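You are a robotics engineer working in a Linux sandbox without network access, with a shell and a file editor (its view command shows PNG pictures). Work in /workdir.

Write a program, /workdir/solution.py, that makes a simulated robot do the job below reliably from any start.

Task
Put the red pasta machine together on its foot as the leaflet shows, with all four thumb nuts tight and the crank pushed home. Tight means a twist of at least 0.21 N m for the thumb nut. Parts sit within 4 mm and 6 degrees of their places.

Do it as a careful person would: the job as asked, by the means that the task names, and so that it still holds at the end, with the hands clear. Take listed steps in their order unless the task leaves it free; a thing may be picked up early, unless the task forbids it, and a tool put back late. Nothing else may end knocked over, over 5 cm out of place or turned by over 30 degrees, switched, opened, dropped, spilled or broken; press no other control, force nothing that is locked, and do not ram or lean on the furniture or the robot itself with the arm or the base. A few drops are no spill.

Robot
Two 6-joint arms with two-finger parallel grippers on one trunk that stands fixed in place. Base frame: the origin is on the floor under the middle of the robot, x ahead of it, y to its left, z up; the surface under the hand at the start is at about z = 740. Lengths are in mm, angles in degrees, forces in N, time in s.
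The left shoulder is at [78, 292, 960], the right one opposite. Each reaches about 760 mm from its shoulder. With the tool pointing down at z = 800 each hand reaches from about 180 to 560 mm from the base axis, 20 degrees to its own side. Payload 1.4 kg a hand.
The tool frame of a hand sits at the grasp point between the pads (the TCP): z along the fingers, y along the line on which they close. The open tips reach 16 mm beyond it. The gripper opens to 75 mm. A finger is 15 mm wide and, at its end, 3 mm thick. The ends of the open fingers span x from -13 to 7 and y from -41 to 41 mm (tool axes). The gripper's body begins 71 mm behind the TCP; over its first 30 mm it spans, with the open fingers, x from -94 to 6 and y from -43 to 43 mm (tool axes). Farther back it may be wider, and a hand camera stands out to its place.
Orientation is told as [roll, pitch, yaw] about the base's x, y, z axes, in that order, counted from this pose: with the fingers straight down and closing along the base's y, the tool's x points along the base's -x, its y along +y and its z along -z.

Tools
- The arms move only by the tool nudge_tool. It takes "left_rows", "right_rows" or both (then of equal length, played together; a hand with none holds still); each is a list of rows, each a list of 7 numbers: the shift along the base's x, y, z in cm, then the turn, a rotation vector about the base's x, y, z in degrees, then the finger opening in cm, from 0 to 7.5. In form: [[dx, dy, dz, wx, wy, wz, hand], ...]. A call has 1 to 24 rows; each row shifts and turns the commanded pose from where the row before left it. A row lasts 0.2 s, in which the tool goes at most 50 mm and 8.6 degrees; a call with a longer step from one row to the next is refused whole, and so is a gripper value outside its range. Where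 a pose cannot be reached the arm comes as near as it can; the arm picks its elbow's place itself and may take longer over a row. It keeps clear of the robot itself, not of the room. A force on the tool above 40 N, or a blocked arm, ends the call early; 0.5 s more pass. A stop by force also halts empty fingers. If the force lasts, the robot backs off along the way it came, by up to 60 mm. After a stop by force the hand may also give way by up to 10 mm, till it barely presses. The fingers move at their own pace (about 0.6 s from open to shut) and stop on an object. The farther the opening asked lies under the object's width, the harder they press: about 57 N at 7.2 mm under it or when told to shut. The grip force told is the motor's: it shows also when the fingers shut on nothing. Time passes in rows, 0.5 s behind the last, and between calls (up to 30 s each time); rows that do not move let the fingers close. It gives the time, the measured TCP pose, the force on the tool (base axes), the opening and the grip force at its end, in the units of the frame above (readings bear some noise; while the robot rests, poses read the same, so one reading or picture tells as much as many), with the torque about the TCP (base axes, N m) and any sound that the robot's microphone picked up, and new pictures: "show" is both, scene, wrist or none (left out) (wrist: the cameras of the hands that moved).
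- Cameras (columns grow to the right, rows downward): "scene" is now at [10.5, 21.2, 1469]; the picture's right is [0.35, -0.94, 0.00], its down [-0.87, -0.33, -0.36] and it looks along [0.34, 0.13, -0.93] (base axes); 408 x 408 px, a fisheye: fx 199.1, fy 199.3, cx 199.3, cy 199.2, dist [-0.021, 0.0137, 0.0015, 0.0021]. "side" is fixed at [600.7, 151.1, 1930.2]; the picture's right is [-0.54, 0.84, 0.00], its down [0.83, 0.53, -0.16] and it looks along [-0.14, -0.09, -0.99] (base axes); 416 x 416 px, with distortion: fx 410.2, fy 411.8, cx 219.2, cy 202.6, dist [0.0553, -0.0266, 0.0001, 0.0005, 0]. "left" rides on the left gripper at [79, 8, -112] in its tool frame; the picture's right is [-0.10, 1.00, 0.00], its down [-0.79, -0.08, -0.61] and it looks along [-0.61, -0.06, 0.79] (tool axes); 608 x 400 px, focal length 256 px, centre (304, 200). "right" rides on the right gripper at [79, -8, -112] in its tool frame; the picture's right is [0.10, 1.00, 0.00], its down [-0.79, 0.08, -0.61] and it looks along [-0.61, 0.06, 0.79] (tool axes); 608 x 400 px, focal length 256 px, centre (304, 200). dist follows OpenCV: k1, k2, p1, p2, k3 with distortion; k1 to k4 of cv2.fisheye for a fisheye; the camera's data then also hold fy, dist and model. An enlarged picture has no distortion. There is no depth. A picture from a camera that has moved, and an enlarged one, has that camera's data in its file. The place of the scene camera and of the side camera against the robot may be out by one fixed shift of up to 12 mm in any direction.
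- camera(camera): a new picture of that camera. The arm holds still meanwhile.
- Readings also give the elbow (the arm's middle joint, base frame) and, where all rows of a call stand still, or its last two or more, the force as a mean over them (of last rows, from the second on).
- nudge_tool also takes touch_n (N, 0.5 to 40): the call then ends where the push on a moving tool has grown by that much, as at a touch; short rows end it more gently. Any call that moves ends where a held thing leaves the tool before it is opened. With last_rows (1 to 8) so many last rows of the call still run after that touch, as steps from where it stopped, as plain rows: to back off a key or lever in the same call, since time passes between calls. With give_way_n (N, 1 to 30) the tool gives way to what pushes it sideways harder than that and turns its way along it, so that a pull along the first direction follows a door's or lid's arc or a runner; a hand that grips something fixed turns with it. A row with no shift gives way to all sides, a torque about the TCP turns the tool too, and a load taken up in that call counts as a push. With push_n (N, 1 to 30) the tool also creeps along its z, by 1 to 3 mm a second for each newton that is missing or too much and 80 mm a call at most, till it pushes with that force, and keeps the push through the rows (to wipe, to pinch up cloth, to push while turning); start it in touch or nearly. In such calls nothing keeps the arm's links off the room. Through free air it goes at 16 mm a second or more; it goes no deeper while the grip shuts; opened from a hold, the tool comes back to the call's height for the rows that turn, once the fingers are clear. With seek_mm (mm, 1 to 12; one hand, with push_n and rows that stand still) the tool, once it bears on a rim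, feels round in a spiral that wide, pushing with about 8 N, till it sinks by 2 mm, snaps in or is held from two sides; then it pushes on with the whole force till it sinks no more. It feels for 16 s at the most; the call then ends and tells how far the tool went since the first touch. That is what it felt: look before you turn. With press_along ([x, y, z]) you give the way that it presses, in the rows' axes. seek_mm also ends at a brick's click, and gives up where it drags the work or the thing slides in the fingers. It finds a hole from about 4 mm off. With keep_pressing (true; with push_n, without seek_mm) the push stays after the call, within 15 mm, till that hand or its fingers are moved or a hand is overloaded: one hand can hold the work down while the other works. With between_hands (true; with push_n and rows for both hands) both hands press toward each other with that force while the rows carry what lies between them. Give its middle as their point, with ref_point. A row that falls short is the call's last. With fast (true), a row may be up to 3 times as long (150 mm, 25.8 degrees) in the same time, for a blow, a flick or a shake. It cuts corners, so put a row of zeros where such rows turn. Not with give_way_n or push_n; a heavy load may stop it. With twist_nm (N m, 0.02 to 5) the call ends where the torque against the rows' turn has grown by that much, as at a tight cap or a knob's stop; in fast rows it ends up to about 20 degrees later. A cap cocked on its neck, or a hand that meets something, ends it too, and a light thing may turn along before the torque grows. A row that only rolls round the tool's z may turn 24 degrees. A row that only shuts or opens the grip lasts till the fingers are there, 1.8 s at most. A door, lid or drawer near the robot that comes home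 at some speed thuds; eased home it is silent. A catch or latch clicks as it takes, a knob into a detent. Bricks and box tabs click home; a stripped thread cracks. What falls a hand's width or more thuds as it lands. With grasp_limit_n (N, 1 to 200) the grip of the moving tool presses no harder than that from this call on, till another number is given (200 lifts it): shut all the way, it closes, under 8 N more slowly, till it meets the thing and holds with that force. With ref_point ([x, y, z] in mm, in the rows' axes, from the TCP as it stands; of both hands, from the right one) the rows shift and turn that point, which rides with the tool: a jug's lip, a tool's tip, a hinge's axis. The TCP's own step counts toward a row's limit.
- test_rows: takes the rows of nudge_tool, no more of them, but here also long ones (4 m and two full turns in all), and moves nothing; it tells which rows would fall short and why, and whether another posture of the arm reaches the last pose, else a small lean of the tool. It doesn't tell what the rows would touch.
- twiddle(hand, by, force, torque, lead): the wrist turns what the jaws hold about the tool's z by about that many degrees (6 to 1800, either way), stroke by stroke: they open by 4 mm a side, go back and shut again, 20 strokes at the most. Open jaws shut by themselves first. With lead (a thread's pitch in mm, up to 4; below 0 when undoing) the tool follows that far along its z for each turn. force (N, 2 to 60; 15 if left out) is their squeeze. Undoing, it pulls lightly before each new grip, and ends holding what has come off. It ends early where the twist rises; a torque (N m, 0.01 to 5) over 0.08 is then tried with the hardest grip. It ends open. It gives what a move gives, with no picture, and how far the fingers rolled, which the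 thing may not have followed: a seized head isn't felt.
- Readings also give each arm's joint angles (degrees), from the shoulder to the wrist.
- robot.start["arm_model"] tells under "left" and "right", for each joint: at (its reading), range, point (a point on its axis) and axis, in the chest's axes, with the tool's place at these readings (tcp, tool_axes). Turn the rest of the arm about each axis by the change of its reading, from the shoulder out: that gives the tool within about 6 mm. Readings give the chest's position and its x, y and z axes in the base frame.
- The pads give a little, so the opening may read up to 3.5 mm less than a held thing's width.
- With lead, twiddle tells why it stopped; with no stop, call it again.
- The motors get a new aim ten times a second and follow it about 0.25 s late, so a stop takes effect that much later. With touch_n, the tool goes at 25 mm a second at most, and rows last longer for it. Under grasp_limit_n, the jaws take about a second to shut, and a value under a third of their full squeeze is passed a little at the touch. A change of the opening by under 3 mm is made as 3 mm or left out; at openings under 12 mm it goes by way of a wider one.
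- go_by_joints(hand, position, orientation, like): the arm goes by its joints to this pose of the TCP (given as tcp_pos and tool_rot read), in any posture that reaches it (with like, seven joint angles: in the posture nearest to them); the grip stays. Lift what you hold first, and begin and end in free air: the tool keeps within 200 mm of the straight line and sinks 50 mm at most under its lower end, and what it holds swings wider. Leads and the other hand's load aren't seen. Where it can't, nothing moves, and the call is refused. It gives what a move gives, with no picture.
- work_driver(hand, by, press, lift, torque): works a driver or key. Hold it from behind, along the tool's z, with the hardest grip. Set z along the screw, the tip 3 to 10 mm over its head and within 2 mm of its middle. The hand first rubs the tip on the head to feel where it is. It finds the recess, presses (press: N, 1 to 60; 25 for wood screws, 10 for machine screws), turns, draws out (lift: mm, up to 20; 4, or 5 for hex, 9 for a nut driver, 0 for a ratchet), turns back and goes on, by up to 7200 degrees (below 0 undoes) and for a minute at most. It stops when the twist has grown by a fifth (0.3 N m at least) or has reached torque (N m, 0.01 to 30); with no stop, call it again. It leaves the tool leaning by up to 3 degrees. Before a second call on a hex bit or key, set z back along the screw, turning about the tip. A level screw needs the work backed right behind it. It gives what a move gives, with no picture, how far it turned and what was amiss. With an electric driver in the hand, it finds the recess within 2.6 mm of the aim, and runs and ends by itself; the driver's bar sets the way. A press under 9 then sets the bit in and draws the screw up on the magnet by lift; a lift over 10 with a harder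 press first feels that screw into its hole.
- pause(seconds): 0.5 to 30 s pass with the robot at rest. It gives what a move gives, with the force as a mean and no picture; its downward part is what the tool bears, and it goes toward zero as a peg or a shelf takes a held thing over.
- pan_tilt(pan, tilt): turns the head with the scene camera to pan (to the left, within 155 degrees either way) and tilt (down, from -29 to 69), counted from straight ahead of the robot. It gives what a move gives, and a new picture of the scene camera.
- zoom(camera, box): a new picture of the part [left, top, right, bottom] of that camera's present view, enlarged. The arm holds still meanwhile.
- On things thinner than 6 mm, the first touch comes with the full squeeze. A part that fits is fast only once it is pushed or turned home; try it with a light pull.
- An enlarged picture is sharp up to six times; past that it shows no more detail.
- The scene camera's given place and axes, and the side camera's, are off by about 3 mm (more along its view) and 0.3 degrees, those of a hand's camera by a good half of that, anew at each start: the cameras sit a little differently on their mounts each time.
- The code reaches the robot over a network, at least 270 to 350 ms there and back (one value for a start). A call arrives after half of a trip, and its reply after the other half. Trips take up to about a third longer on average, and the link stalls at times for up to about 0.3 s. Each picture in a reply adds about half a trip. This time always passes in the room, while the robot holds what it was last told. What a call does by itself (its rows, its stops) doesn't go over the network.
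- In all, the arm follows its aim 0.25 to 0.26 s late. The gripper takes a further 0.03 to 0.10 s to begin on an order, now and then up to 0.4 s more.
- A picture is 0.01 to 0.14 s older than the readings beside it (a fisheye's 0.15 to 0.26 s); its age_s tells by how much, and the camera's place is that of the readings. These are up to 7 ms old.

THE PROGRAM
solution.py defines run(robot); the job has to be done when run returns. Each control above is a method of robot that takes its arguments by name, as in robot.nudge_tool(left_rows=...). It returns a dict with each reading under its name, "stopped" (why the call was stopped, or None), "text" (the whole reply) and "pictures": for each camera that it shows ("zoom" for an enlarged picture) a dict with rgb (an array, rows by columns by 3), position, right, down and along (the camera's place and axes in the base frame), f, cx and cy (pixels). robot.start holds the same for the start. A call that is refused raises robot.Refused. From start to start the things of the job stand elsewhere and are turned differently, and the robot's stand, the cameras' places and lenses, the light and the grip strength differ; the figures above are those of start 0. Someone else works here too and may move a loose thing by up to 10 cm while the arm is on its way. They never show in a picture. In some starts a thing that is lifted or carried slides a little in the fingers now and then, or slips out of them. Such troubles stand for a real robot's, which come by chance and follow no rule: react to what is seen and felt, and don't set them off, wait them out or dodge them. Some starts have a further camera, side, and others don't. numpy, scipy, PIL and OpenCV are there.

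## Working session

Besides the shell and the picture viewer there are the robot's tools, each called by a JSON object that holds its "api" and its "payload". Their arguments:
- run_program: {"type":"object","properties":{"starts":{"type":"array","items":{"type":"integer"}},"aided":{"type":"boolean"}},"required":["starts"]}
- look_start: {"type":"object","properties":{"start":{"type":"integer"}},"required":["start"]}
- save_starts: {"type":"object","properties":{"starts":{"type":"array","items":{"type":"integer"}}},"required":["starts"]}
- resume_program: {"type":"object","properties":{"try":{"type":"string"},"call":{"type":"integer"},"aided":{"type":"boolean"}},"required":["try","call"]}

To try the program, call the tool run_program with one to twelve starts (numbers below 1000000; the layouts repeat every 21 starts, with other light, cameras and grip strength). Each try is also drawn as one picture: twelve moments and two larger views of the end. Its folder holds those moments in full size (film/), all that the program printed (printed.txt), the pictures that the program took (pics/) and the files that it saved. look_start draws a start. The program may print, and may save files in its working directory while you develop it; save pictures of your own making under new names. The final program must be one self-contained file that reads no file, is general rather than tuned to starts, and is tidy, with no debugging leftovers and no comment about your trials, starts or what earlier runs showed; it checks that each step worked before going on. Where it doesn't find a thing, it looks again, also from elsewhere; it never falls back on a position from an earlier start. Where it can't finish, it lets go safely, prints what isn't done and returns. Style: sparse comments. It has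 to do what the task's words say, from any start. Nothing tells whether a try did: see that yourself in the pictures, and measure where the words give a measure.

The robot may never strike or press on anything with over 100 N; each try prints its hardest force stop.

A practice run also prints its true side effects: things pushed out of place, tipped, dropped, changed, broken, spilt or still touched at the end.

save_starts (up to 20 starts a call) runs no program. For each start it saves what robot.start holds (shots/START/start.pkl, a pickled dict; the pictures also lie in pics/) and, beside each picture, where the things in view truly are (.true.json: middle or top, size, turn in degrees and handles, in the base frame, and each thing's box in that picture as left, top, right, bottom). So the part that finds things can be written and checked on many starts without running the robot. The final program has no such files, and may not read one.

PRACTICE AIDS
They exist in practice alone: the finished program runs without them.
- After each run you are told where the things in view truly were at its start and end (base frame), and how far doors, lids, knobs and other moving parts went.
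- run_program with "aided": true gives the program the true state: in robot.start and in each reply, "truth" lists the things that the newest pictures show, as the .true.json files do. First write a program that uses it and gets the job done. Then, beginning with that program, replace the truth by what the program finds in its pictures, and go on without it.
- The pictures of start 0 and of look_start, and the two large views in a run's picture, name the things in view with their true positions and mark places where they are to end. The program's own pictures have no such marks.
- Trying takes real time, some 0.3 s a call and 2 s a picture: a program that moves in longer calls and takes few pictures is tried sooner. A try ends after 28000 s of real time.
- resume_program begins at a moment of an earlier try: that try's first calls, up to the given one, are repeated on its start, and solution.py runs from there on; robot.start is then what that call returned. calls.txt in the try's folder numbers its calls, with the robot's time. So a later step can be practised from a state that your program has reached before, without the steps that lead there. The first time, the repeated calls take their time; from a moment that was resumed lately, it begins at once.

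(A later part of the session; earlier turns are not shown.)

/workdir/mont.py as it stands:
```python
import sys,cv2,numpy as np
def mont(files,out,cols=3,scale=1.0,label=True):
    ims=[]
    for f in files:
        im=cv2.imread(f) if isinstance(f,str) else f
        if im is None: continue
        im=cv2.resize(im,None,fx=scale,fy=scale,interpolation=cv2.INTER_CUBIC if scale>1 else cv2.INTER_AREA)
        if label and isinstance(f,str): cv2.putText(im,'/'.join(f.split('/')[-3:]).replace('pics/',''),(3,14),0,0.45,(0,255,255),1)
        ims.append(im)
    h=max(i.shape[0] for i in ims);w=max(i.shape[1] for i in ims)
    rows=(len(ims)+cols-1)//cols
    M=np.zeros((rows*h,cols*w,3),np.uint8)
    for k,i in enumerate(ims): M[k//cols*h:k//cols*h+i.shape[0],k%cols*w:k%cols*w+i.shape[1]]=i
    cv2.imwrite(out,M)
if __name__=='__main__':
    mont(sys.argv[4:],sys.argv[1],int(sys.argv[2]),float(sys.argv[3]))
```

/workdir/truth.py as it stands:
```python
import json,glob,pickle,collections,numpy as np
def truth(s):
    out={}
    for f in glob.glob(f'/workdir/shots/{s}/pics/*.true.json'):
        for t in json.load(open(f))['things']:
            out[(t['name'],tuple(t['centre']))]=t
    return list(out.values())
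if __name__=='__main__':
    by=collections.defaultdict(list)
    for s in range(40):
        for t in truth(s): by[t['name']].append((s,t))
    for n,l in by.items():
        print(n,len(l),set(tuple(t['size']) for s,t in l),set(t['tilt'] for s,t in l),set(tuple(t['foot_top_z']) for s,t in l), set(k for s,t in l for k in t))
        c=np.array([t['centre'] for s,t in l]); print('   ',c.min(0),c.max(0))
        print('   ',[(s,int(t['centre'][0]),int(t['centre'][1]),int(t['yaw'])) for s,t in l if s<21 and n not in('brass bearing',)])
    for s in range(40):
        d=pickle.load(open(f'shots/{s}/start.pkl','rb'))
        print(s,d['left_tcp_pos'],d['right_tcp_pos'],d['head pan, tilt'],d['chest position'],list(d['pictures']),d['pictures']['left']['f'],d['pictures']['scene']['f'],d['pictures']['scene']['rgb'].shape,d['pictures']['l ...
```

```bash
cd /workdir && cat src/i_hands.py
```

```text
# ---------------------------------------------------------------- handling

WEIGHTS = {'dial frame': 3.0, 'crank frame': 3.0, 'chute': 1.0, 'scraper': 0.1, 'bearing': 0.2, 'roller': 1.2,
           'yoke': 0.5, 'nut': 0.1, 'hopper': 0.5, 'crank': 0.5}
# The hand's camera sees these along their length, so the head's has to help.
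END_ON = ('scraper', 'roller')
NUT_OPENING, NUT_PITCH, PUSH, DRAG_FORCE = 46.0, 1.0, 32.0, 4.5


class Hands:
    """Fetches parts, carries them and sets them down or in."""

    def __init__(self, arms, bench, eyes, planner):
        self.arms, self.bench, self.eyes, self.planner = arms, bench, eyes, planner
        self.gauged = set()

    def travel(self, arm, goal, opening=None):
        if slack(goal) < 0:
            raise Trouble('out of reach')
        for other in self.arms:
            if other is not arm and not other.parked:
                arm.parked = True
                self.travel(other, PARK)
        opening = arm.opening if opening is None else opening
        path = [arm.q]
        for corner in self.planner.route(arm, goal, opening):
            path += arm.sweep(path[-1], corner, 30 if arm.held else 42)
            path[-1:] = [(path[-2] + 3 * corner) / 4, corner]
        arm.follow(path[1:], opening)
        arm.parked = goal is PARK or goal is ALOFT
        arm.pulse_leads = {way: lead / 2 for way, lead in arm.pulse_leads.items()}
        log('  travel', arm.name, len(path), 'rows; miss', arm.q - goal, arm.tool()[:3, 3] - arm.tool(goal)[:3, 3], 'bias', arm.bias)  # DEBUG

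    def gauge(self, arm):
        """Learns an arm's errors from pictures of its fingers and of the foot."""
        if arm in self.gauged:
            return
        s, middle = arm.side, self.bench.foot.place[:3, 3]
        for k, (at, lean, yaw) in enumerate((((-115, 120, 192), 10, 10), ((-85, 90, 182), 25, -70), ((-65, 60, 192), 30, 60))):
            tool = pose(rz(-35 * s) @ ry(-lean) @ rz(yaw * s) @ DOWN, middle + np.array(at) * (1, s, 1))
            self.travel(arm, arm.joints(tool), 75)
            if k == 0:
                self.eyes.gauge_fingers(arm, self.eyes.look(arm, apply(arm.tool(), [(0, -42, 16), (0, 42, 16), (0, 0, -30)]), 8))
            self.eyes.anchor(arm, self.eyes.look(arm))
        self.gauged.add(arm)

    def pick(self, thing, move):
        """Pinches a part as planned and lifts it."""
        arm, opening = move.arm, np.clip(move.span + 2 * move.gap, 12, 75)
        self.gauge(arm)
        tool = thing.place @ move.tool
        self.travel(arm, arm.joints(shifted(tool, HOVER * way_out(tool))), opening)
        kind, was = thing.kind, thing.place
        if not self.eyes.spot(arm, thing, 5):
            raise Lost(thing)
        if thing.kind != kind or norm(offset(thing.place, was)[3:]) > 25:
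            raise Trouble(f'the {kind} is not as it seemed')
        tool = thing.place @ move.tool
        arm.follow(arm.line(shifted(tool, 14 * way_out(tool)), 10))
        self.eyes.spot(arm, thing, 2)
        tool = thing.place @ move.tool
        grazing = (apply(tool, LOWEST)[:, 2] - self.bench.floor(apply(tool, LOWEST))).min() < 3
        for height, tolerance in ((14, (4, 0.4 * move.gap, 5, 3, 4, 3)), (2 * grazing, (1.8, 0.4 * move.gap, 1.5, 3, 4, 3))):
            goal = shifted(tool, height * way_out(tool))
            if height < 14:
                arm.follow(arm.line(goal, 8), free=not grazing)
            arm.trim(goal, apply(goal, PINCH), np.kron(np.eye(2), goal[:3, :3].T) / np.c_[list(tolerance)], 2)
            log('   at', height, 'miss in tool', np.kron(np.eye(2), goal[:3, :3].T) @ offset(arm.tool(), goal))  # DEBUG
        if grazing:
            arm.press(arm.line(shifted(tool, -1.5 * UP))[-1:] * 2, [np.zeros(6)] * 2, PINCH)
            log('   grazed at', offset(arm.tool(), tool))  # DEBUG
        arm.grip(0)
        log('   width', arm.width, 'of', move.width)  # DEBUG
        if not max(move.width - 5, 1) < arm.width < move.span + 3:
            thing.failures.append((arm, move.tool))
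            self.let_go(arm, opening)
            raise Trouble(f'missed the {thing.kind}')
        grip = inv(thing.place) @ arm.tool()
        slid = move.tool[:3, 1] @ (apply(move.tool, PINCH) - apply(grip, PINCH)) * move.tool[:3, 1]
        share = np.clip((arm.width - move.width) / (move.span - move.width + 1e-6), 0, 1)
        across = unit(share * move.tool[:3, 1] + (1 - share) * move.grip[:3, 1])
        squared = angle(grip[:3, 1], across) * unit(np.cross(grip[:3, 1], across))
        arm.held, arm.in_hand = thing, inv(nudged(grip, np.r_[slid, squared], apply(grip, PINCH)))
        arm.weight = WEIGHTS[thing.kind]
        arm.follow(arm.line(shifted(arm.tool(), HOVER * way_out(arm.tool())), 12))
        view = self.eyes.look(arm, apply(thing.place, thing.shape.corners), 12 + norm(squared) / 2)
        if not self.eyes.gauge_load(arm, view, 1.5 + norm(squared) / 25):
            raise Trouble(f'the {thing.kind} is not seen in the hand')

    def drag(self, thing, arm, tool, shift):
        """Slides a part over the table under the shut fingers."""
        touch = inv(thing.place) @ tool
        self.gauge(arm)
        self.travel(arm, arm.joints(shifted(tool, 25 * UP)), 30)
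        was = thing.place
        if not self.eyes.spot(arm, thing, 5):
            raise Lost(thing)
        moved = apply(thing.place, apply(touch, PINCH)) - apply(tool, PINCH)
        if thing.kind == 'nut':
            moved = thing.middle() - apply(was, thing.shape.middle)
        if norm(moved) > 25 or angle(thing.place[2, :3], was[2, :3]) > 20:
            raise Trouble(f'the {thing.kind} is not as it seemed')
        tool = shifted(tool, moved)
        above = shifted(tool, 6 * UP)
        arm.follow(arm.line(above, 8), 0)
        arm.trim(above, apply(above, PINCH), np.diag([0.5, 0.5, 0.3, 0.1, 0.1, 0.1]), 2)
        log('   above', offset(arm.tool(), above), 'lean', lean(tool), arm.q)  # DEBUG
        shares = np.r_[np.zeros(5), np.linspace(0, 1, int(norm(shift) / 6) + 2)]
        path = arm.joints(np.array([shifted(tool, share * shift - 2 * UP) for share in shares]))
        if slack(path).min() < -1:
            raise Trouble('out of reach')
        ramp = np.minimum(np.arange(len(path)) / 4, 1)
        wrenches = DRAG_FORCE * (np.outer(ramp, np.r_[-UP, 0, 0, 0]) + np.outer(shares > 0, np.r_[0.4 * unit(shift), 0, 0, 0]))
        arm.press(path, wrenches, (0, 0, 16))
        log('   dragged', offset(arm.tool(), tool), 'of', shift, arm.force)  # DEBUG
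        thing.place, thing.upset = shifted(thing.place, (arm.tool()[:3, 3] - tool[:3, 3]) * (1, 1, 0)), True
        arm.follow(arm.line(shifted(arm.tool(), 15 * UP), 8), free=False)
        arm.follow(arm.line(shifted(arm.tool(), 15 * UP), 8), 40)
        if not self.eyes.spot(arm, thing, 8):
            raise Lost(thing)

    def let_go(self, arm, opening, height=HOVER):
        """Opens the hand and draws it back."""
        arm.held, arm.weight = None, 0.0
        arm.grip(opening)
        tool = arm.tool()
        paths = [arm.joints(np.array([shifted(tool, far * way) for far in np.linspace(0, height, 6)[1:]]))
                 for way in (way_out(tool), unit(way_out(tool) - tool[:3, 2]), -tool[:3, 2])]
        paths = [path for path in paths if slack(path).min() > min(2, slack(arm.q) - 0.5)]
        arm.follow(paths[0] if paths else arm.sweep(arm.q, arm.q - (0, height / 8, 0, 0, 0, 0), 10))

    def release_opening(self, arm):
        """How wide the fingers have room to open."""
        for gap in (9, 6, 4):
            width = np.clip(arm.width + 2 * gap + 2, 12, 75)
            tips = finger_centres(arm.tool()[None], np.array([width]))
            if self.planner.clearance(tips, np.tile(FINGER_BALLS[:, 3], 2), [arm.held], 3, False)[0] > 1:
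                break
        return width

    def holding(self, arm, place):
        return place @ inv(arm.in_hand)

    def set_down(self, arm, target):
        thing = arm.held
        self.travel(arm, arm.joints(self.holding(arm, shifted(target.place, target.entry * UP))))
        self.eyes.gauge_load(arm, self.eyes.look(arm, apply(thing.place, thing.shape.corners), 12))
        self.stir(arm, target, -5, 0.5, np.zeros(7))
        for _ in range(3):
            depth = self.depth(arm, target)
            if depth > -2.5:
                break
            self.stir(arm, target, depth - 7, 0.5, np.zeros(3))
        log('   set down at', offset(thing.place, target.place))  # DEBUG
        if self.depth(arm, target) > 15:
            raise Trouble(f'the {thing.kind} does not reach the table')
        self.let_go(arm, self.release_opening(arm))
        thing.place = self.bench.rested(thing.shape, levelled(thing), thing.middle())
        thing.moves += 1

    def put_back(self, arm):
        """Draws the part in the hand out of wherever it is, and sets it down on a free spot."""
        thing = arm.held
        if self.planner.clearance(apply(thing.place, thing.shape.at)[None], 0, [thing], table=False)[0] < 4:
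            top = self.bench.foot.place[2, 3] + STUD_TOP + 15 - apply(thing.place, thing.shape.corners)[:, 2].min()
            arm.follow(arm.line(shifted(arm.tool(), np.clip(top, 10, 125) * UP), 8), free=False)
        for leeway, count in ((1, 140), (3, 2000)):
            spot = self.planner.best_target(arm, self.planner.spots(thing, [nearest_rest(thing), RESTS[thing.kind][0]], count), leeway)
            if spot:
                return self.set_down(arm, spot)
        raise Trouble(f'there is no place to set the {thing.kind} down')

    def watch(self, arm, target, margin):
        """Sets the arm's error and the part's place in the hand right, by a picture of the part and its seat."""
        thing = arm.held
        gate = shifted(target.place, (target.entry - 18) * target.way)
        view = self.eyes.look(arm, np.vstack([apply(p, thing.shape.corners) for p in (thing.place, gate)]), margin)
        head = self.eyes.anchor(arm, view) and thing.kind in END_ON and self.eyes.glance(thing.middle())
        if not self.eyes.gauge_load(arm, view, 1.0, head):
            raise Trouble(f'the {thing.kind} is not seen in the hand')

    def aim(self, arm, target, gate):
        """Lines the part up so that the shoulder alone can take it to the gate."""
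        weights = np.diag(1 / np.array(GATES[arm.held.kind][1]))
        for look in range(3):
            self.watch(arm, target, 22)
            for pulses in range(3):
                step, miss = arm.correction(self.holding(arm, gate), gate[:3, 3], weights, later=[1])
                step[1] = 0 if 0.2 < step[1] < 1.3 else step[1] - 0.6
                log('    aim', offset(arm.held.place, gate), 'miss %.1f' % miss)  # DEBUG
                if miss < 1 + 0.2 * look and not step[1] or not step.any():
                    break
                arm.pulse(step)
            if pulses < 2:
                break

    def depth(self, arm, target):
        """How far the part still is from its target."""
        return (arm.held.place[:3, 3] - target.place[:3, 3]) @ target.way

    def stir(self, arm, target, depth, push, sways, oval=(1, 1)):
        """Presses the part toward a depth, while a sideways force of the given sizes goes round an oval."""
        places = [shifted(target.place, d * target.way) for d in np.linspace(self.depth(arm, target), depth, len(sways) + 1)[1:]]
        if sways[-1] > 1.5:
            places = places[-1:] * len(places)
        first = self.bench.foot.place[:3, 0]
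        axes, phases = np.array([first, np.cross(target.way, first)]), np.arange(len(sways)) * np.pi / 4
        forces = np.c_[np.cos(phases), np.sin(phases)] * oval * np.c_[sways] @ axes - push * target.way
        self.force_through(arm, places, np.c_[forces, 0 * forces])

    def force_through(self, arm, places, wrenches):
        path = arm.joints(self.holding(arm, np.array(places)))
        if slack(path).min() < -1:
            raise Trouble('out of reach')
        arm.press(path, wrenches, arm.in_hand[:3, 3])

    def sink(self, arm, target):
        """Lowers the part to its target, feeling round wherever it sticks; tells whether it has got there."""
        narrows, ovals = map(np.array, zip(*GATES[arm.held.kind][0].items()))
        narrows = narrows - norm(target.place[:3, 3] - target.seat[:3, 3])
        stuck = 0
        while stuck < 3:
            depth = self.depth(arm, target)
            if depth < 1.2 or stuck and depth < min(4, narrows[narrows > 0].min() - 2):
                return True
            if stuck:
                stop, oval = depth - 3.5, ovals[np.argmin(np.abs(narrows - depth))]
                self.stir(arm, target, stop, 1.8, np.linspace(0.4, 1.6, 22) + 0.8 * stuck, oval)
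            else:
                stop = max(*(narrows[narrows < depth + 2] - 4), depth - 28, -2.5)
                self.stir(arm, target, stop, 2.2, np.full(int((depth - stop) / 5) + 7, 1.0))
            log('   sink', stuck, 'at', offset(arm.held.place, target.place), 'stop %.1f' % stop, arm.force)  # DEBUG
            stuck = 0 if self.depth(arm, target) < stop + 1.8 else stuck + 1
        return False

    def approaches(self, arm, target):
        """The lead-ins that the arm has reach and room for, best first."""
        gate, rated = shifted(target.place, (target.entry - 14) * target.way), []
        for first, stages in lead_ins(arm.held.kind):
            tools = self.holding(arm, gate @ np.array([first] + [stage[0] for stage in stages]))
            q, cost = self.planner.strain(arm, tools, 10 * UP, 25, 1)
            if np.isfinite(cost).all():
                room = self.planner.arm_clearance(arm, q, [arm.width], [arm.held], 4).min()
                outward = gate[:3, :3] @ stages[0][1][:3] @ unit((gate[:3, 3] - self.bench.foot.place[:3, 3]) * X)
                rated.append((cost.max() - 2 * room - 3 * outward * (arm.held.kind == 'bearing'), first, stages))
        return [(first, stages) for _, first, stages in sorted(rated, key=lambda r: r[0])[:2]] or [(np.eye(4), [])]

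    def lead_in(self, arm, gate, first, stages):
        down = np.r_[-1.5 * UP, 0, 0, 0]
        places, wrenches = [gate @ shifted(first, -z * UP) for z in (-1, 1, 2.5, 2.5)], [down] * 4
        for place, wrench, rows in stages:
            start, before, step = places[-1], wrenches[-1], offset(gate @ place, places[-1])
            wrench = down + np.kron(np.eye(2), gate[:3, :3]) @ wrench
            for share in np.linspace(0, 1, rows + 1)[1:]:
                places.append(nudged(start, share * step))
                wrenches.append(before + share * (wrench - before))
        self.force_through(arm, places, wrenches)
        log('   led in to', offset(arm.held.place, gate))  # DEBUG

    def insert(self, arm, target):
        """Takes the part in the hand through its gate and down to its seat."""
        gate, ways = shifted(target.place, (target.entry - 14) * target.way), self.approaches(arm, target)
        self.travel(arm, arm.joints(self.holding(arm, shifted(gate @ ways[0][0], 14 * target.way))))
        self.watch(arm, target, 200)
        for attempt in range(5):
            first, stages = ways[attempt // 2 % len(ways)]
            arm.follow(arm.line(self.holding(arm, shifted(gate @ first, 5 * target.way)), 6), free=not attempt)
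            self.aim(arm, target, gate @ first)
            if arm.held.kind in ROUND:
                target.adopt(arm.held.place, ROUND[arm.held.kind])
                gate = shifted(target.place, (target.entry - 14) * target.way)
            if stages:
                self.lead_in(arm, gate, first, stages)
            if target.turned:
                if self.start_nut(arm, target):
                    return
                continue
            if self.sink(arm, target) and arm.held.kind == 'chute':
                self.stir(arm, target, target.seat[2, 3] - target.place[2, 3] - 2, 1.8, np.linspace(0.8, 3, 20), (1, 0.3))
            self.watch(arm, target, 22)
            off = offset(arm.held.place, target.place)
            log('   ended at', off)  # DEBUG
            if self.depth(arm, target) < 2.5 and norm(np.cross(off[:3], target.way)) < 4 and angle(arm.held.place[:3, 1], target.place[:3, 1]) < 4:
                return
        raise Trouble(f'the {arm.held.kind} does not go in')

    def start_nut(self, arm, target):
        """Feels the nut onto its stud and gives it a first turn; tells whether it is on."""
        for sways in (np.full(8, 0.8), np.linspace(1, 3, 22)):
            self.stir(arm, target, 5.5, 1.5, sways)
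            self.watch(arm, target, 22)
            log('   nut at', offset(arm.held.place, target.place), true_of('nut', target.place[:3, 3]))  # DEBUG
            if self.depth(arm, target) < 8.8 and norm(offset(arm.held.place, target.place)[:2]) < 2.2:
                break
        else:
            return False
        start = shifted(target.place, (self.depth(arm, target) - 2) * UP)
        places = np.array([start @ pose(rz(-a)) for a in range(8, 180, 8)])
        q, cost = self.planner.strain(arm, self.holding(arm, places), 20 * UP, 36, 6)
        free = np.isfinite(cost)
        free[free] = self.planner.arm_clearance(arm, q[free], [arm.width + 14], [arm.held], 6) > -1
        count = int(np.cumprod(free).sum())
        log('   first stroke', count * 8)  # DEBUG
        if count:
            self.force_through(arm, places[:count], [np.r_[-1.8 * UP, 0, 0, 0]] * count)
        return True

    def regrip(self, arm, nut, tool):
        """Finds a nut on its stud from between the open fingers, and centres them on it at a pose told in its frame."""
        self.eyes.gauge_nut(arm, nut)
        goal = nut.place @ tool
        arm.trim(goal, apply(goal, PINCH), np.kron(np.eye(2), goal[:3, :3].T) / np.c_[[2, 3, 2, 4, 5, 20]], 2)

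    def tighten(self, arm, path):
        """A slow stroke with a firm grip; tells whether the twist has stopped it."""
        arm.grip(0, 30)
        if abs(arm.width - 26.5) > 3.5:
            raise Trouble('missed the nut')
        fine = [q for a, b in zip(path, path[1:]) for q in np.linspace(a, b, 3)[1:]]
        aims = [arm.rest_aim(q) + way * arm.band(q) for q, way in zip(fine, arm.leads(fine, arm.LEAST_STEP))]
        q0 = arm.tool()  # DEBUG
        tight = arm.send(aims, twist_nm=0.3)
        log('   tighten', tight, 'turned', offset(arm.tool(), q0), arm.torque, arm.force, arm.heard.split('stopped')[-1][:150] if tight else '')  # DEBUG
        return tight

    def screw_down(self, nut, seat):
        """Runs a nut down its stud with a light grip that slips at the end, then tightens it with a firm one."""
        nut.place = shifted(seat, (nut.place[2, 3] - seat[2, 3]) * UP)
        arm, tools = self.planner.stroke(nut)
        log('== screw', arm.name, 'lean', lean(tools[0]), 'range', 6 * (len(tools) - 1))  # DEBUG
        self.gauge(arm)
        self.travel(arm, arm.joints(shifted(tools[0], 24 * way_out(tools[0]))), NUT_OPENING)
        tools, lead, fall = inv(nut.place) @ tools, np.zeros(6), NUT_PITCH * (len(tools) - 1) / 60
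        self.eyes.gauge_nut(arm, nut)
        arm.follow(arm.line(nut.place @ tools[0], 8))
        try:
            heights = []
            while len(heights) < 14 / fall:
                if len(heights) % 2 == 0 or heights[-1] < 1.5:
                    self.regrip(arm, nut, tools[0])
                heights.append(nut.place[2, 3] - seat[2, 3])
                path = arm.joints(nut.place @ tools)
                log('   height %.2f' % heights[-1], true_of('nut', seat[:3, 3]))  # DEBUG
                if heights[-1] > 1.2 or heights[-1] > 0.4 and np.sum(np.array(heights) < 1.2) * fall < 1.2:
                    arm.stride(path[3::3], 0, grasp_limit_n=12)
                    log('   stroke lag', offset(arm.tool(), arm.tool(path[3::3][-1])), 'width', arm.width, arm.torque)  # DEBUG
                elif self.tighten(arm, path):
                    self.nut_tests(arm, nut, seat)  # DEBUG
                    return
                arm.stride(path[::3][-2::-1], NUT_OPENING, lead)
                lead = np.clip(lead + 0.6 * (path[0] - arm.q), -2, 2)
                nut.place = shifted(nut.place, -min(fall, max(heights[-1], 0)) * UP)
            raise Trouble('the nut does not get tight')
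        finally:
            self.let_go(arm, NUT_OPENING, 30)

    def swing_down(self, arm, seat):
        """Lets the crank down along its arc, the handle turning in a light grip."""
        start, tool = offset(inv(seat) @ arm.held.place, np.eye(4))[4], arm.tool()
        handles = np.array([apply(seat @ pose(ry(a)), HANDLE) for a in np.linspace(start, 0, 19)])
        q, cost = self.planner.strain(arm, raised(np.array([tool] * 19), handles - handles[0] + 1.5 * seat[:3, 1]), 20 * UP, 30, 2)
        free = np.isfinite(cost)
        free[free] = self.planner.arm_clearance(arm, q[free], [arm.width + 10], [arm.held], 6) > -1
        count = int(np.cumprod(free).sum())
        log('   swing down from', start, 'steps', count)  # DEBUG
        if count > 1:
            arm.grip(0, 3)
            arm.follow(q[1:count], free=False)

    def push_home(self, crank, seat):
        """Takes the crank by its hub, turns it to hang straight down and presses it in."""
        way, crank.place = seat[:3, 1], seat
        arm, grip = self.planner.pushing_grip(crank, seat)
        log('== push', arm.name, (seat @ grip)[:3, 2], arm.joints(seat @ grip))  # DEBUG
        self.gauge(arm)
        tool = shifted(seat @ grip, -8 * way)
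        self.travel(arm, arm.joints(shifted(tool, 35 * way_out(tool))), 42)
        try:
            for height in (14, 0):
                off = self.eyes.gauge_crank(arm, crank, seat)
                tool = seat @ pose(ry(off[4]), (0, min(off[1], 0), 0)) @ grip
                goal = shifted(tool, height * way_out(tool))
                arm.follow(arm.line(goal, 8))
            self.eyes.gauge_crank(arm, crank, seat)
            arm.trim(goal, apply(goal, PINCH), np.kron(np.eye(2), goal[:3, :3].T) / np.c_[[1.5, 3, 1.5, 3, 4, 3]])
            arm.grip(0)
            log('   width', arm.width)  # DEBUG
            if abs(arm.width - 19) > 3:
                raise Trouble('missed the crank')
            for _ in range(3):
                off = self.eyes.gauge_crank(arm, crank, seat)
                goal = nudged(arm.tool(), np.r_[(0.5 - off[1]) * way, -off[4] * way], seat[:3, 3])
                arm.follow(arm.line(goal, 3), free=False)
                if abs(off[4]) < 2 and off[1] > -3:
                    break
            ramp = PUSH * np.r_[np.linspace(0, 1, 11), np.ones(5), np.linspace(1, 0, 8)]
            arm.press([arm.joints(goal)] * len(ramp), np.outer(ramp, np.r_[way, 0, 0, 0]), apply(inv(goal), seat[:3, 3]))
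            log('   pushed', offset(arm.tool(), goal), arm.force)  # DEBUG
            self.crank_tests(arm, crank, seat)  # DEBUG
        finally:
            self.let_go(arm, 42, 35)
        off = self.eyes.gauge_crank(arm, crank, seat)
        if off[1] < -3 or abs(off[4]) > 4:
            crank.failures.append((arm, grip))
            raise Trouble('the crank is not home')


class Lost(Trouble):
    """A part is not where it was."""

    def __init__(self, thing):
        super().__init__(f'the {thing.kind} is gone')
        self.thing = thing
```

```bash
cd /workdir && cat dev.py x1.py ed.py mk.sh lg.sh
```

```text
# ---- development harness (not part of the final program)
import os, pickle, time, traceback, json
np.set_printoptions(precision=2, suppress=True, linewidth=220)
LOG = open('log.txt', 'w')
CLOCK = {'t': 0.0, 'n': 0, 'pic': 0}
def log(*a): print('%4d %5.0f' % (CLOCK['n'], CLOCK['t']), *a, file=LOG, flush=True)
def lean(T): return round(angle(T[:3, 2], -UP))
class Done(Exception): pass
class Counted:
    def __init__(self, robot): self._r, self.start, self.Refused = robot, robot.start, robot.Refused
    def __getattr__(self, name):
        def call(**k):
            try: r = getattr(self._r, name)(**k)
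            except self.Refused as e: log('REFUSED', name, e); raise
            if CLOCK['t'] - CLOCK.setdefault('t0', CLOCK['t']) > SETUP.get('secs', 1e9): raise Done()
            CLOCK['n'] += 1; CLOCK['t'] = r.get('time_s', CLOCK['t'])
            odd = [l for l in r['text'].split('\n') if l.split(':')[0] not in KEYS and 'joints allow' not in l and 'mean force' not in l and 'truth' not in l] if name != 'zoom' else []
            if r.get('stopped') or (odd and name not in ('pan_tilt',)): log('  TEXT', r.get('stopped'), odd)
            if r.get('truth'):
                CLOCK['truth'] = r['truth']['things'] if isinstance(r['truth'], dict) else r['truth']
                with open('truth.pk', 'ab') as f: pickle.dump((CLOCK['n'], CLOCK['truth']), f)
            return r
        return call
KEYS = {h + '_' + k for h in SIDES for k in ('tcp_pos', 'tool_rot', 'contact_force', 'wrist_torque', 'gripper_width', 'grip_force', 'joint angles', 'elbow')} | {'time_s', 'chest position', 'chest axes', 'head pan, tilt', ''}
def overlay(view, tag, sets, screens):
    os.makedirs('n', exist_ok=True); im = view.rgb[:, :, ::-1].copy()
    for bodies, col in sets:
        for p in view.edges(bodies, screens)[1]: cv2.circle(im, tuple((p * 8).astype(int)), 6, col, -1, cv2.LINE_AA, 3)
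    CLOCK['pic'] += 1; cv2.putText(im, '%d %s' % (CLOCK['n'], tag), (3, 14), 0, 0.5, (0, 255, 255), 1); cv2.imwrite('n/%04d_%s.jpg' % (CLOCK['n'], tag), im)
def dump(view, tag, **k):
    os.makedirs('n', exist_ok=True)
    save('n/%04d_%s.pk' % (CLOCK['n'], tag), dict(jpg=cv2.imencode('.png', view.rgb)[1] if False else None, f=view.f, centre=view.centre, place=view.place, **k))
def note(self, view, tag, fit, bodies, screens):
    log('    ', tag, fit.twist, 'q %.2f n %d' % (fit.quality, fit.count))
    overlay(view, tag, [([(s, fit.motion @ p) for s, p in bodies], (255, 255, 0))], screens)
    dump(view, tag, bodies=bodies, screens=screens, motion=fit.motion)
def note_sighting(self, view, thing, seen, screens):
    log('     spot', [(offset(s.place, thing.place), 'agree %.2f q %.2f shown %.2f' % (s.agreement, s.quality, s.shown)) for s in seen[:1]])
    overlay(view, 'spot', [([(thing.shape, s.place)], (255, 255, 0)) for s in seen[:1]] or [([thing.body()], (0, 0, 255))], screens)
    dump(view, 'spot', bodies=[thing.body()], screens=screens, motion=seen[0].place @ inv(thing.place) if seen else np.eye(4))
Eyes.note, Eyes.note_sighting = note, note_sighting
_send = Arm.send
def send(self, aims, *a, **k):
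    q0 = self.q
    try: return _send(self, aims, *a, **k)
    finally:
        import inspect; fr = inspect.currentframe().f_back
        with open('moves.pk', 'ab') as f: pickle.dump(dict(n=CLOCK['n'], side=self.side, q0=q0, aims=np.array(aims), q=self.q, by=fr.f_code.co_name, free=fr.f_locals.get('free'), held=self.held.kind if self.held else None, in_hand=self.in_hand, force=self.force, error=self.error, torque=getattr(self, 'torque', None)), f)
Arm.send = send
def named():
    d = {('shape', k): v for k, v in SHAPES.items()}; d.update({('finger', k): v for k, v in FINGERS.items()}); d['rail', 0] = RAIL
    d.update({('class', k): v for k, v in globals().items() if isinstance(v, type) and v.__module__ == Job.__module__}); return d
def save(path, what):
    ids = {id(v): k for k, v in named().items()}
    class P(pickle.Pickler):
        def persistent_id(s, o): return ('robot', 0) if isinstance(o, Counted) else ('none', 0) if isinstance(o, Sighting) else ('dict', 0) if isinstance(o, dict) and any(isinstance(v, Grasps) for v in o.values()) else ids.get(id(o))
    with open(path, 'wb') as f: P(f).dump(what)
def restore(path, robot=None):
    d = named(); d['robot', 0] = robot; d['none', 0] = None; d['dict', 0] = {}
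    class U(pickle.Unpickler):
        def persistent_load(s, k): return d[k]
    return U(open(path, 'rb')).load()
def checkpoint(self):
    save('ck_%04d.pk' % CLOCK['n'], self); log('CHECKPOINT', len(self.to_do)); print(CLOCK['n'], CLOCK['t'], file=open('cks.txt', 'a'))
    if len(self.to_do) <= SETUP.get('until', -1): raise Done()
Job.checkpoint = checkpoint
START = int(os.getcwd().split('start')[-1].split('_')[0])
def slots(*kinds): return [s for step in STEPS for s in step if s[0] in kinds]
SETUP = json.load(open('/workdir/setup.json')) if os.path.exists('/workdir/setup.json') else {}
def run(robot):
    robot = Counted(robot); t0 = time.time()
    try:
        if robot.start['time_s'] > 0:
            import glob
            found = [l.split() + [f] for f in sorted(glob.glob('/workdir/runs/*_start%d/cks.txt' % START)) for l in open(f)]
            n, t, f = min(found[::-1], key=lambda c: abs(float(c[1]) - robot.start['time_s']))
            CLOCK['n'] = int(n); CLOCK['t'] = robot.start['time_s']; log('from', f, n, t)
            job = restore(f.replace('cks.txt', 'ck_%04d.pk' % int(n)), robot); job.__dict__.setdefault('placed', None); job.troubles = 0
            job.eyes.arms = job.arms
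            if not hasattr(job.eyes, 'whole'): job.eyes.whole = robot.pan_tilt(pan=0, tilt=55)['pictures']['scene']
            for t in job.bench.things: t.__dict__.setdefault('upset', False); t.__dict__.setdefault('evidence', np.zeros((2, 2)))
            for a in job.arms: log('resumed', a.name, solve(a.side, a.read_tool(robot.start)) - a.q)
        else:
            job = Job(robot); job.begin()
        (globals()[SETUP['call_fn']] if SETUP.get('call_fn') else Job.work)(job)
    except Done: log('DONE')
    except Exception: log(traceback.format_exc()); print(traceback.format_exc().split('\n')[-2][:100])
    try: job.checkpoint()
    except Exception: pass
    print('left', len(job.to_do), 'calls', CLOCK['n'], 'sim', round(CLOCK['t']), 'real', round(time.time() - t0))
def true_of(name, near):
    ts = [t for t in CLOCK.get('truth') or [] if name in t['name']] if isinstance(CLOCK.get('truth'), list) else []
    t = min(ts, key=lambda t: norm(np.array(t['centre']) - near), default=None)
    return t and {k: t[k] for k in ('centre', 'yaw', 'tilt') if k in t}
def nut_tests(self, arm, nut, seat):
    if START % 21 not in (4, 20) or CLOCK.get('nut_tested'): return
    CLOCK['nut_tested'] = 1; q0 = arm.tool()
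    for over in (0, 1.5, 3, 4.5):
        goal = arm.joints(nudged(q0, np.r_[0, 0, 0, -over * UP], seat[:3, 3]))
        arm.send([arm.rest_aim(goal)] * 5); log('   over', over, 'moved', offset(arm.tool(), q0), arm.torque, arm.force)
    arm.send([arm.rest_aim(arm.q)] * 2)
def crank_tests(self, arm, crank, seat):
    self.eyes.gauge_crank(arm, crank, seat); t0 = arm.tool(); q = arm.q
    arm.send([arm.rest_aim(q, np.r_[-3 * seat[:3, 1], 0, 0, 0], PINCH)] * 6); log('   pull', offset(arm.tool(), t0), arm.force)
    self.eyes.gauge_crank(arm, crank, seat)
    arm.send([arm.rest_aim(q, np.r_[4 * seat[:3, 1], 0, 0, 0], PINCH)] * 6 + [arm.rest_aim(q)] * 2)
Hands.nut_tests, Hands.crank_tests = nut_tests, crank_tests
def fetch_test(job):
    trouble = None
    for it in range(9):
        try:
            if trouble: job.recover(trouble)
            trouble = None; job.checkpoint()
            if job.bench.missing(): job.search()
            if job.clear_back(): continue
            hard = [t for t in job.bench.things if job.planner.hardship(t, t.place) > 16 and t.moves < 3]
            log('hard', [(t.kind, t.middle()) for t in hard])
            if not hard or not job.fetch(hard[:1]): break
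        except Trouble as e: trouble = e; log('TROUBLE', e)
def sub(f,a,b,n=1):
    f='/workdir/'+(f if '/' in f or '.' in f else [x for x in __import__('glob').glob('src/%s*.py'%f,root_dir='/workdir')][0])
    s=open(f).read(); assert a in s,(f,a); open(f,'w').write(s.replace(a,b,n))
def cut(f,a,b,new):
    """replace from a up to (not including) b"""
    f='/workdir/'+(f if '/' in f or '.' in f else [x for x in __import__('glob').glob('src/%s*.py'%f,root_dir='/workdir')][0])
    s=open(f).read(); i=s.index(a); j=s.index(b,i+1) if b else len(s); open(f,'w').write(s[:i]+new+s[j:])
#!/bin/bash
# usage: mk.sh '{"until":10}' [extra.py]
cd /workdir; echo "${1:-{\}}" > setup.json; cat src/*.py dev.py $2 > solution.py; python -c "import ast;ast.parse(open('solution.py').read())"; python -m pyflakes solution.py 2>/dev/null | grep -v 'redefinition\|imported but' | head
#!/bin/bash
# lg.sh run from to [pattern]
awk -v a=$2 -v b=$3 '$1 ~ /^[0-9]+$/ && $1>=a && $1<=b' /workdir/runs/$1/log.txt | grep -E "${4:-.}" | sed -E 's/array//g; s/ +/ /g; s/\[ /[/g; s/ \]/]/g' | cut -c1-170
```

```bash
cd /workdir && cat lib.py t_back.py t_fetch.py; ls; ls runs 2>/dev/null | tail -30
```

```text
import glob,pickle,sys,time,os
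exec(''.join(open(f).read() for f in sorted(glob.glob('/workdir/src/*.py'))))
np.set_printoptions(precision=2,suppress=True,linewidth=200)
from truth import truth
from mont import mont
def load(p):
    d=pickle.load(open(p+'.pkl','rb'));d['rgb']=cv2.imread(p+'.png')[:,:,::-1].copy();return d
NAMES={'dial side frame':'dial frame','crank side frame':'crank frame','dough chute':'chute','steel roller':'roller','brass bearing':'bearing','thumb nut':'nut'}
def true_things(s):
    out=[]
    for t in truth(s):
        k=NAMES.get(t['name'],t['name']);R=rz(t['yaw']+(270 if k=='crank frame' else 90))
        if k=='crank':R=R@ry(-90)
        m=SHAPES[k].middle.copy()
        if 'frame' in k:m[1]=6
        th=Thing(k,pose(R,np.array(t['centre'])-R@m));th.tilt=t['tilt'];out.append(th)
    return out
def draw(v,bodies,screens=(),k=1,im=None,col=(255,255,0)):
    if im is None: im=cv2.resize(v.rgb[:,:,::-1],None,fx=k,fy=k,interpolation=cv2.INTER_CUBIC)
    for p in v.edges(bodies,screens)[1]: cv2.circle(im,tuple(((p+.5)*k*8-4).astype(int)),5,col,-1,cv2.LINE_AA,3)
    return im
class FakeRobot:
    def __init__(s,n): s.start=pickle.load(open(f'/workdir/shots/{n}/start.pkl','rb'))
KNOWN={}
def world(s):
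    T,F,table,walls=pickle.load(open(f'/workdir/sv/{s}.world','rb'));b=Bench();b.things=[Thing(k,p) for k,p in T];b.fixtures={k:Thing(k,p) for k,p in F.items()};b.table,b.walls=table,walls
    r=FakeRobot(s);P=Planner(b,[Arm(r,h) for h in SIDES]);P.known=KNOWN;return b,P
def lean(T): return round(angle(T[:3,2],-UP))
def named():
    d = {('shape', k): v for k, v in SHAPES.items()}; d.update({('finger', k): v for k, v in FINGERS.items()}); d['rail', 0] = RAIL
    d.update({('class', k): v for k, v in globals().items() if isinstance(v, type)}); return d
def restore(path, robot=None):
    d = named(); d['robot', 0] = robot; d['none', 0] = None; d['dict', 0] = {}
    class U(pickle.Unpickler):
        def persistent_load(s, k): return d[k]
    return U(open(path, 'rb')).load()
def zoomfile(run,n):
    calls=[l.split() for l in open(f'{run}/calls.txt')];zs=[int(c[0]) for c in calls if c[-1]=='zoom'];fs=sorted(glob.glob(f'{run}/pics/*_zoom.png'),key=lambda f:int(os.path.basename(f).split('_')[0]))
    return fs[zs.index(n)-(len(zs)-len(fs))]
def noted(path):
    d=restore(path);run=os.path.dirname(os.path.dirname(path));n=int(os.path.basename(path)[:4])
    d['view']=View(dict(rgb=cv2.imread(zoomfile(run,n))[:,:,::-1].copy(),f=d['f'],cx=d['centre'][0]+.5,cy=d['centre'][1]+.5),d['place']);return d
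def log(*a): print(*a)
def topdown(b,k=0.55,marks=()):
    im=np.full((int(680*k),int(1300*k),3),40,np.uint8)
    px=lambda p: np.int32(np.c_[(650-p[:,1])*k,(880-p[:,0])*k])
    pl,h=b.table; cv2.fillConvexPoly(im,px(apply(pl,[(h[0],h[1],0),(h[0],-h[1],0),(-h[0],-h[1],0),(-h[0],h[1],0)])),(80,110,80))
    col={RED:(40,40,200),BRASS:(30,190,230),BLUE:(255,90,30),BLACK:(0,0,0),WOOD:(90,140,190),PALE:(210,210,210),MIRROR:(210,210,210)}
    for sh,pl in b.bodies():
        for p in sorted(sh.pieces,key=lambda p:apply(pl,p.corners)[:,2].max()): cv2.fillConvexPoly(im,cv2.convexHull(px(apply(pl,p.corners))),col[p.material])
    for s in (1,-1): cv2.circle(im,tuple(px(np.array([[60,300*s]]))[0].tolist()),int(680*k),(150,150,0),1)
    for m in marks: cv2.circle(im,tuple(px(np.array([m]))[0].tolist()),14,(255,0,255),1)
    return im
def moves(run):
    out=[];f=open(f'/workdir/runs/{run}/moves.pk','rb')
    while True:
        try: out.append(pickle.load(f))
        except EOFError: return out
def scatter(x,y,c,title,xr,yr,cr=(40,120),w=250,h=230):
    im=np.full((h,w,3),255,np.uint8);px=lambda a,b:(int((a-xr[0])/(xr[1]-xr[0])*w),int(h-(b-yr[0])/(yr[1]-yr[0])*h))
    for k in range(-9,10):
        col=(120,120,120) if k==0 else (225,225,225)
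        cv2.line(im,px(k,yr[0]),px(k,yr[1]),col);cv2.line(im,px(xr[0],k),px(xr[1],k),col)
    for a,b,v in zip(x,y,c): cv2.circle(im,px(a,b),2,cv2.applyColorMap(np.uint8([[np.clip((v-cr[0])/(cr[1]-cr[0]),0,1)*255]]),cv2.COLORMAP_JET)[0,0].tolist(),-1)
    cv2.putText(im,title,(3,12),0,0.42,(0,0,0));cv2.rectangle(im,(0,0),(w-1,h-1),(0,0,0));return im
from lib import *
for s in map(int,sys.argv[1:]):
    b,P=world(s);job=Job.__new__(Job);job.bench,job.planner,job.arms=b,P,P.arms;job.to_do=[x for st in STEPS for x in st]
    class H:
        def drag(s,t,arm,tool,shift): t.place=shifted(t.place,shift);print('   lean',lean(tool))
    def carry(t,m,g): print('== carry',t.kind,t.middle(),m.cost,lean(t.place@m.tool),rotvec(inv(m.grip)@m.tool));t.place=m.target.place;t.moves+=1
    job.hands,job.carry=H(),carry;print('L',s);t0=time.time()
    while job.clear_back(): pass
    if s==10:
        c=[t for t in b.things if t.kind=='chute']
        for i in range(5):
            if P.hardship(c[0],c[0].place)<20: break
            job.fetch(c)
    print('  %.0fs'%(time.time()-t0))
from lib import *
def pc(P,t): return min([v[1][0] for v in P.pickable(t,P.grasps(t.kind),t.place).values()],default=np.inf)
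for s in [int(a) for a in sys.argv[1:]] or range(21):
    b,P=world(s);out=[]
    for step in STEPS:
        for kind,at,yaw in step:
            goals=goals_for(kind,b.foot.place@pose(rz(yaw),at));t0=time.time()
            c,th=min(((pc(P,t),t) for t in b.things if t.kind==kind and not t.fitted),key=lambda r:r[0])
            tag='%s(%d,%d) '%(kind,*th.middle()[:2])
            for it in range(4 if c>14 else 0):
                m=P.plan(th,goals)
                if not m:
                    cost,arm,tool,shift=P.drag(th)
                    if not arm: tag+='!!!';break
                    tag+='drag%s%d(lean %d j6 %d by %d,%d) '%(arm.name[0].upper(),cost,lean(tool),arm.joints(tool)[5],*shift[:2]);th.place=shifted(th.place,shift);continue
                sl=rotvec(inv(m.grip)@m.tool)
                tag+='%s%s%d(%d>%d%s) '%(m.arm.name[0].upper(),'' if m.target.final else '~',m.cost,lean(th.place@m.tool),lean(m.target.place@m.grip),' tilt %d spin %d span %d'%(sl[0],sl[2],m.span-m.width) if norm(sl)>1 else '');th.place=m.target.place;th.moves+=1
                if m.target.final:break
            if c>14: out.append(tag+'%.0fs'%(time.time()-t0))
            th.place=b.foot.place@pose(rz(yaw),at);th.fitted=True
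    print(s,'\n   '.join(out),flush=True)
b1.py
base0.py
base1.py
bundle.py
dev.py
dev0.py
e.py
e1.py
e2.py
e3.py
e4.py
e7.py
e9.py
ed.py
err.pkl
err1.py
err2.py
err3.py
err3f.py
err4.py
fit0.py
fit1.py
fit2.py
fit3.py
fit4.py
fm.py
footfit.pkl
footfit2.pkl
fr1.py
fr2.py
fr3.py
g1.py
g2.py
kin.py
kin0.py
lg.sh
lib.py
mk.sh
models0.py
mont.py
pics
runs
s1.txt
s2.txt
setup.json
shots
solution.py
src
src_014
src_015
src_017
src_018
src_019
st.py
start0
sv
t.py
t_anchor.py
t_back.py
t_bias.py
t_cal.py
t_fetch.py
t_fr.py
t_map.py
t_plan.py
t_reach.py
t_survey.py
t_time.py
t_unp.py
truth.py
v
x1.py
x2.py
011_start16
011_start17
011_start18
011_start20
012_start1
012_start13
012_start20
012_start4
013_start1
013_start13
013_start20
013_start4
014_start1
014_start13
014_start20
014_start4
015_start1
015_start20
015_start4
015_start6
016_start1
016_start20
016_start4
016_start6
017_start6
018_start1
018_start13
018_start20
018_start4
019_start20
```

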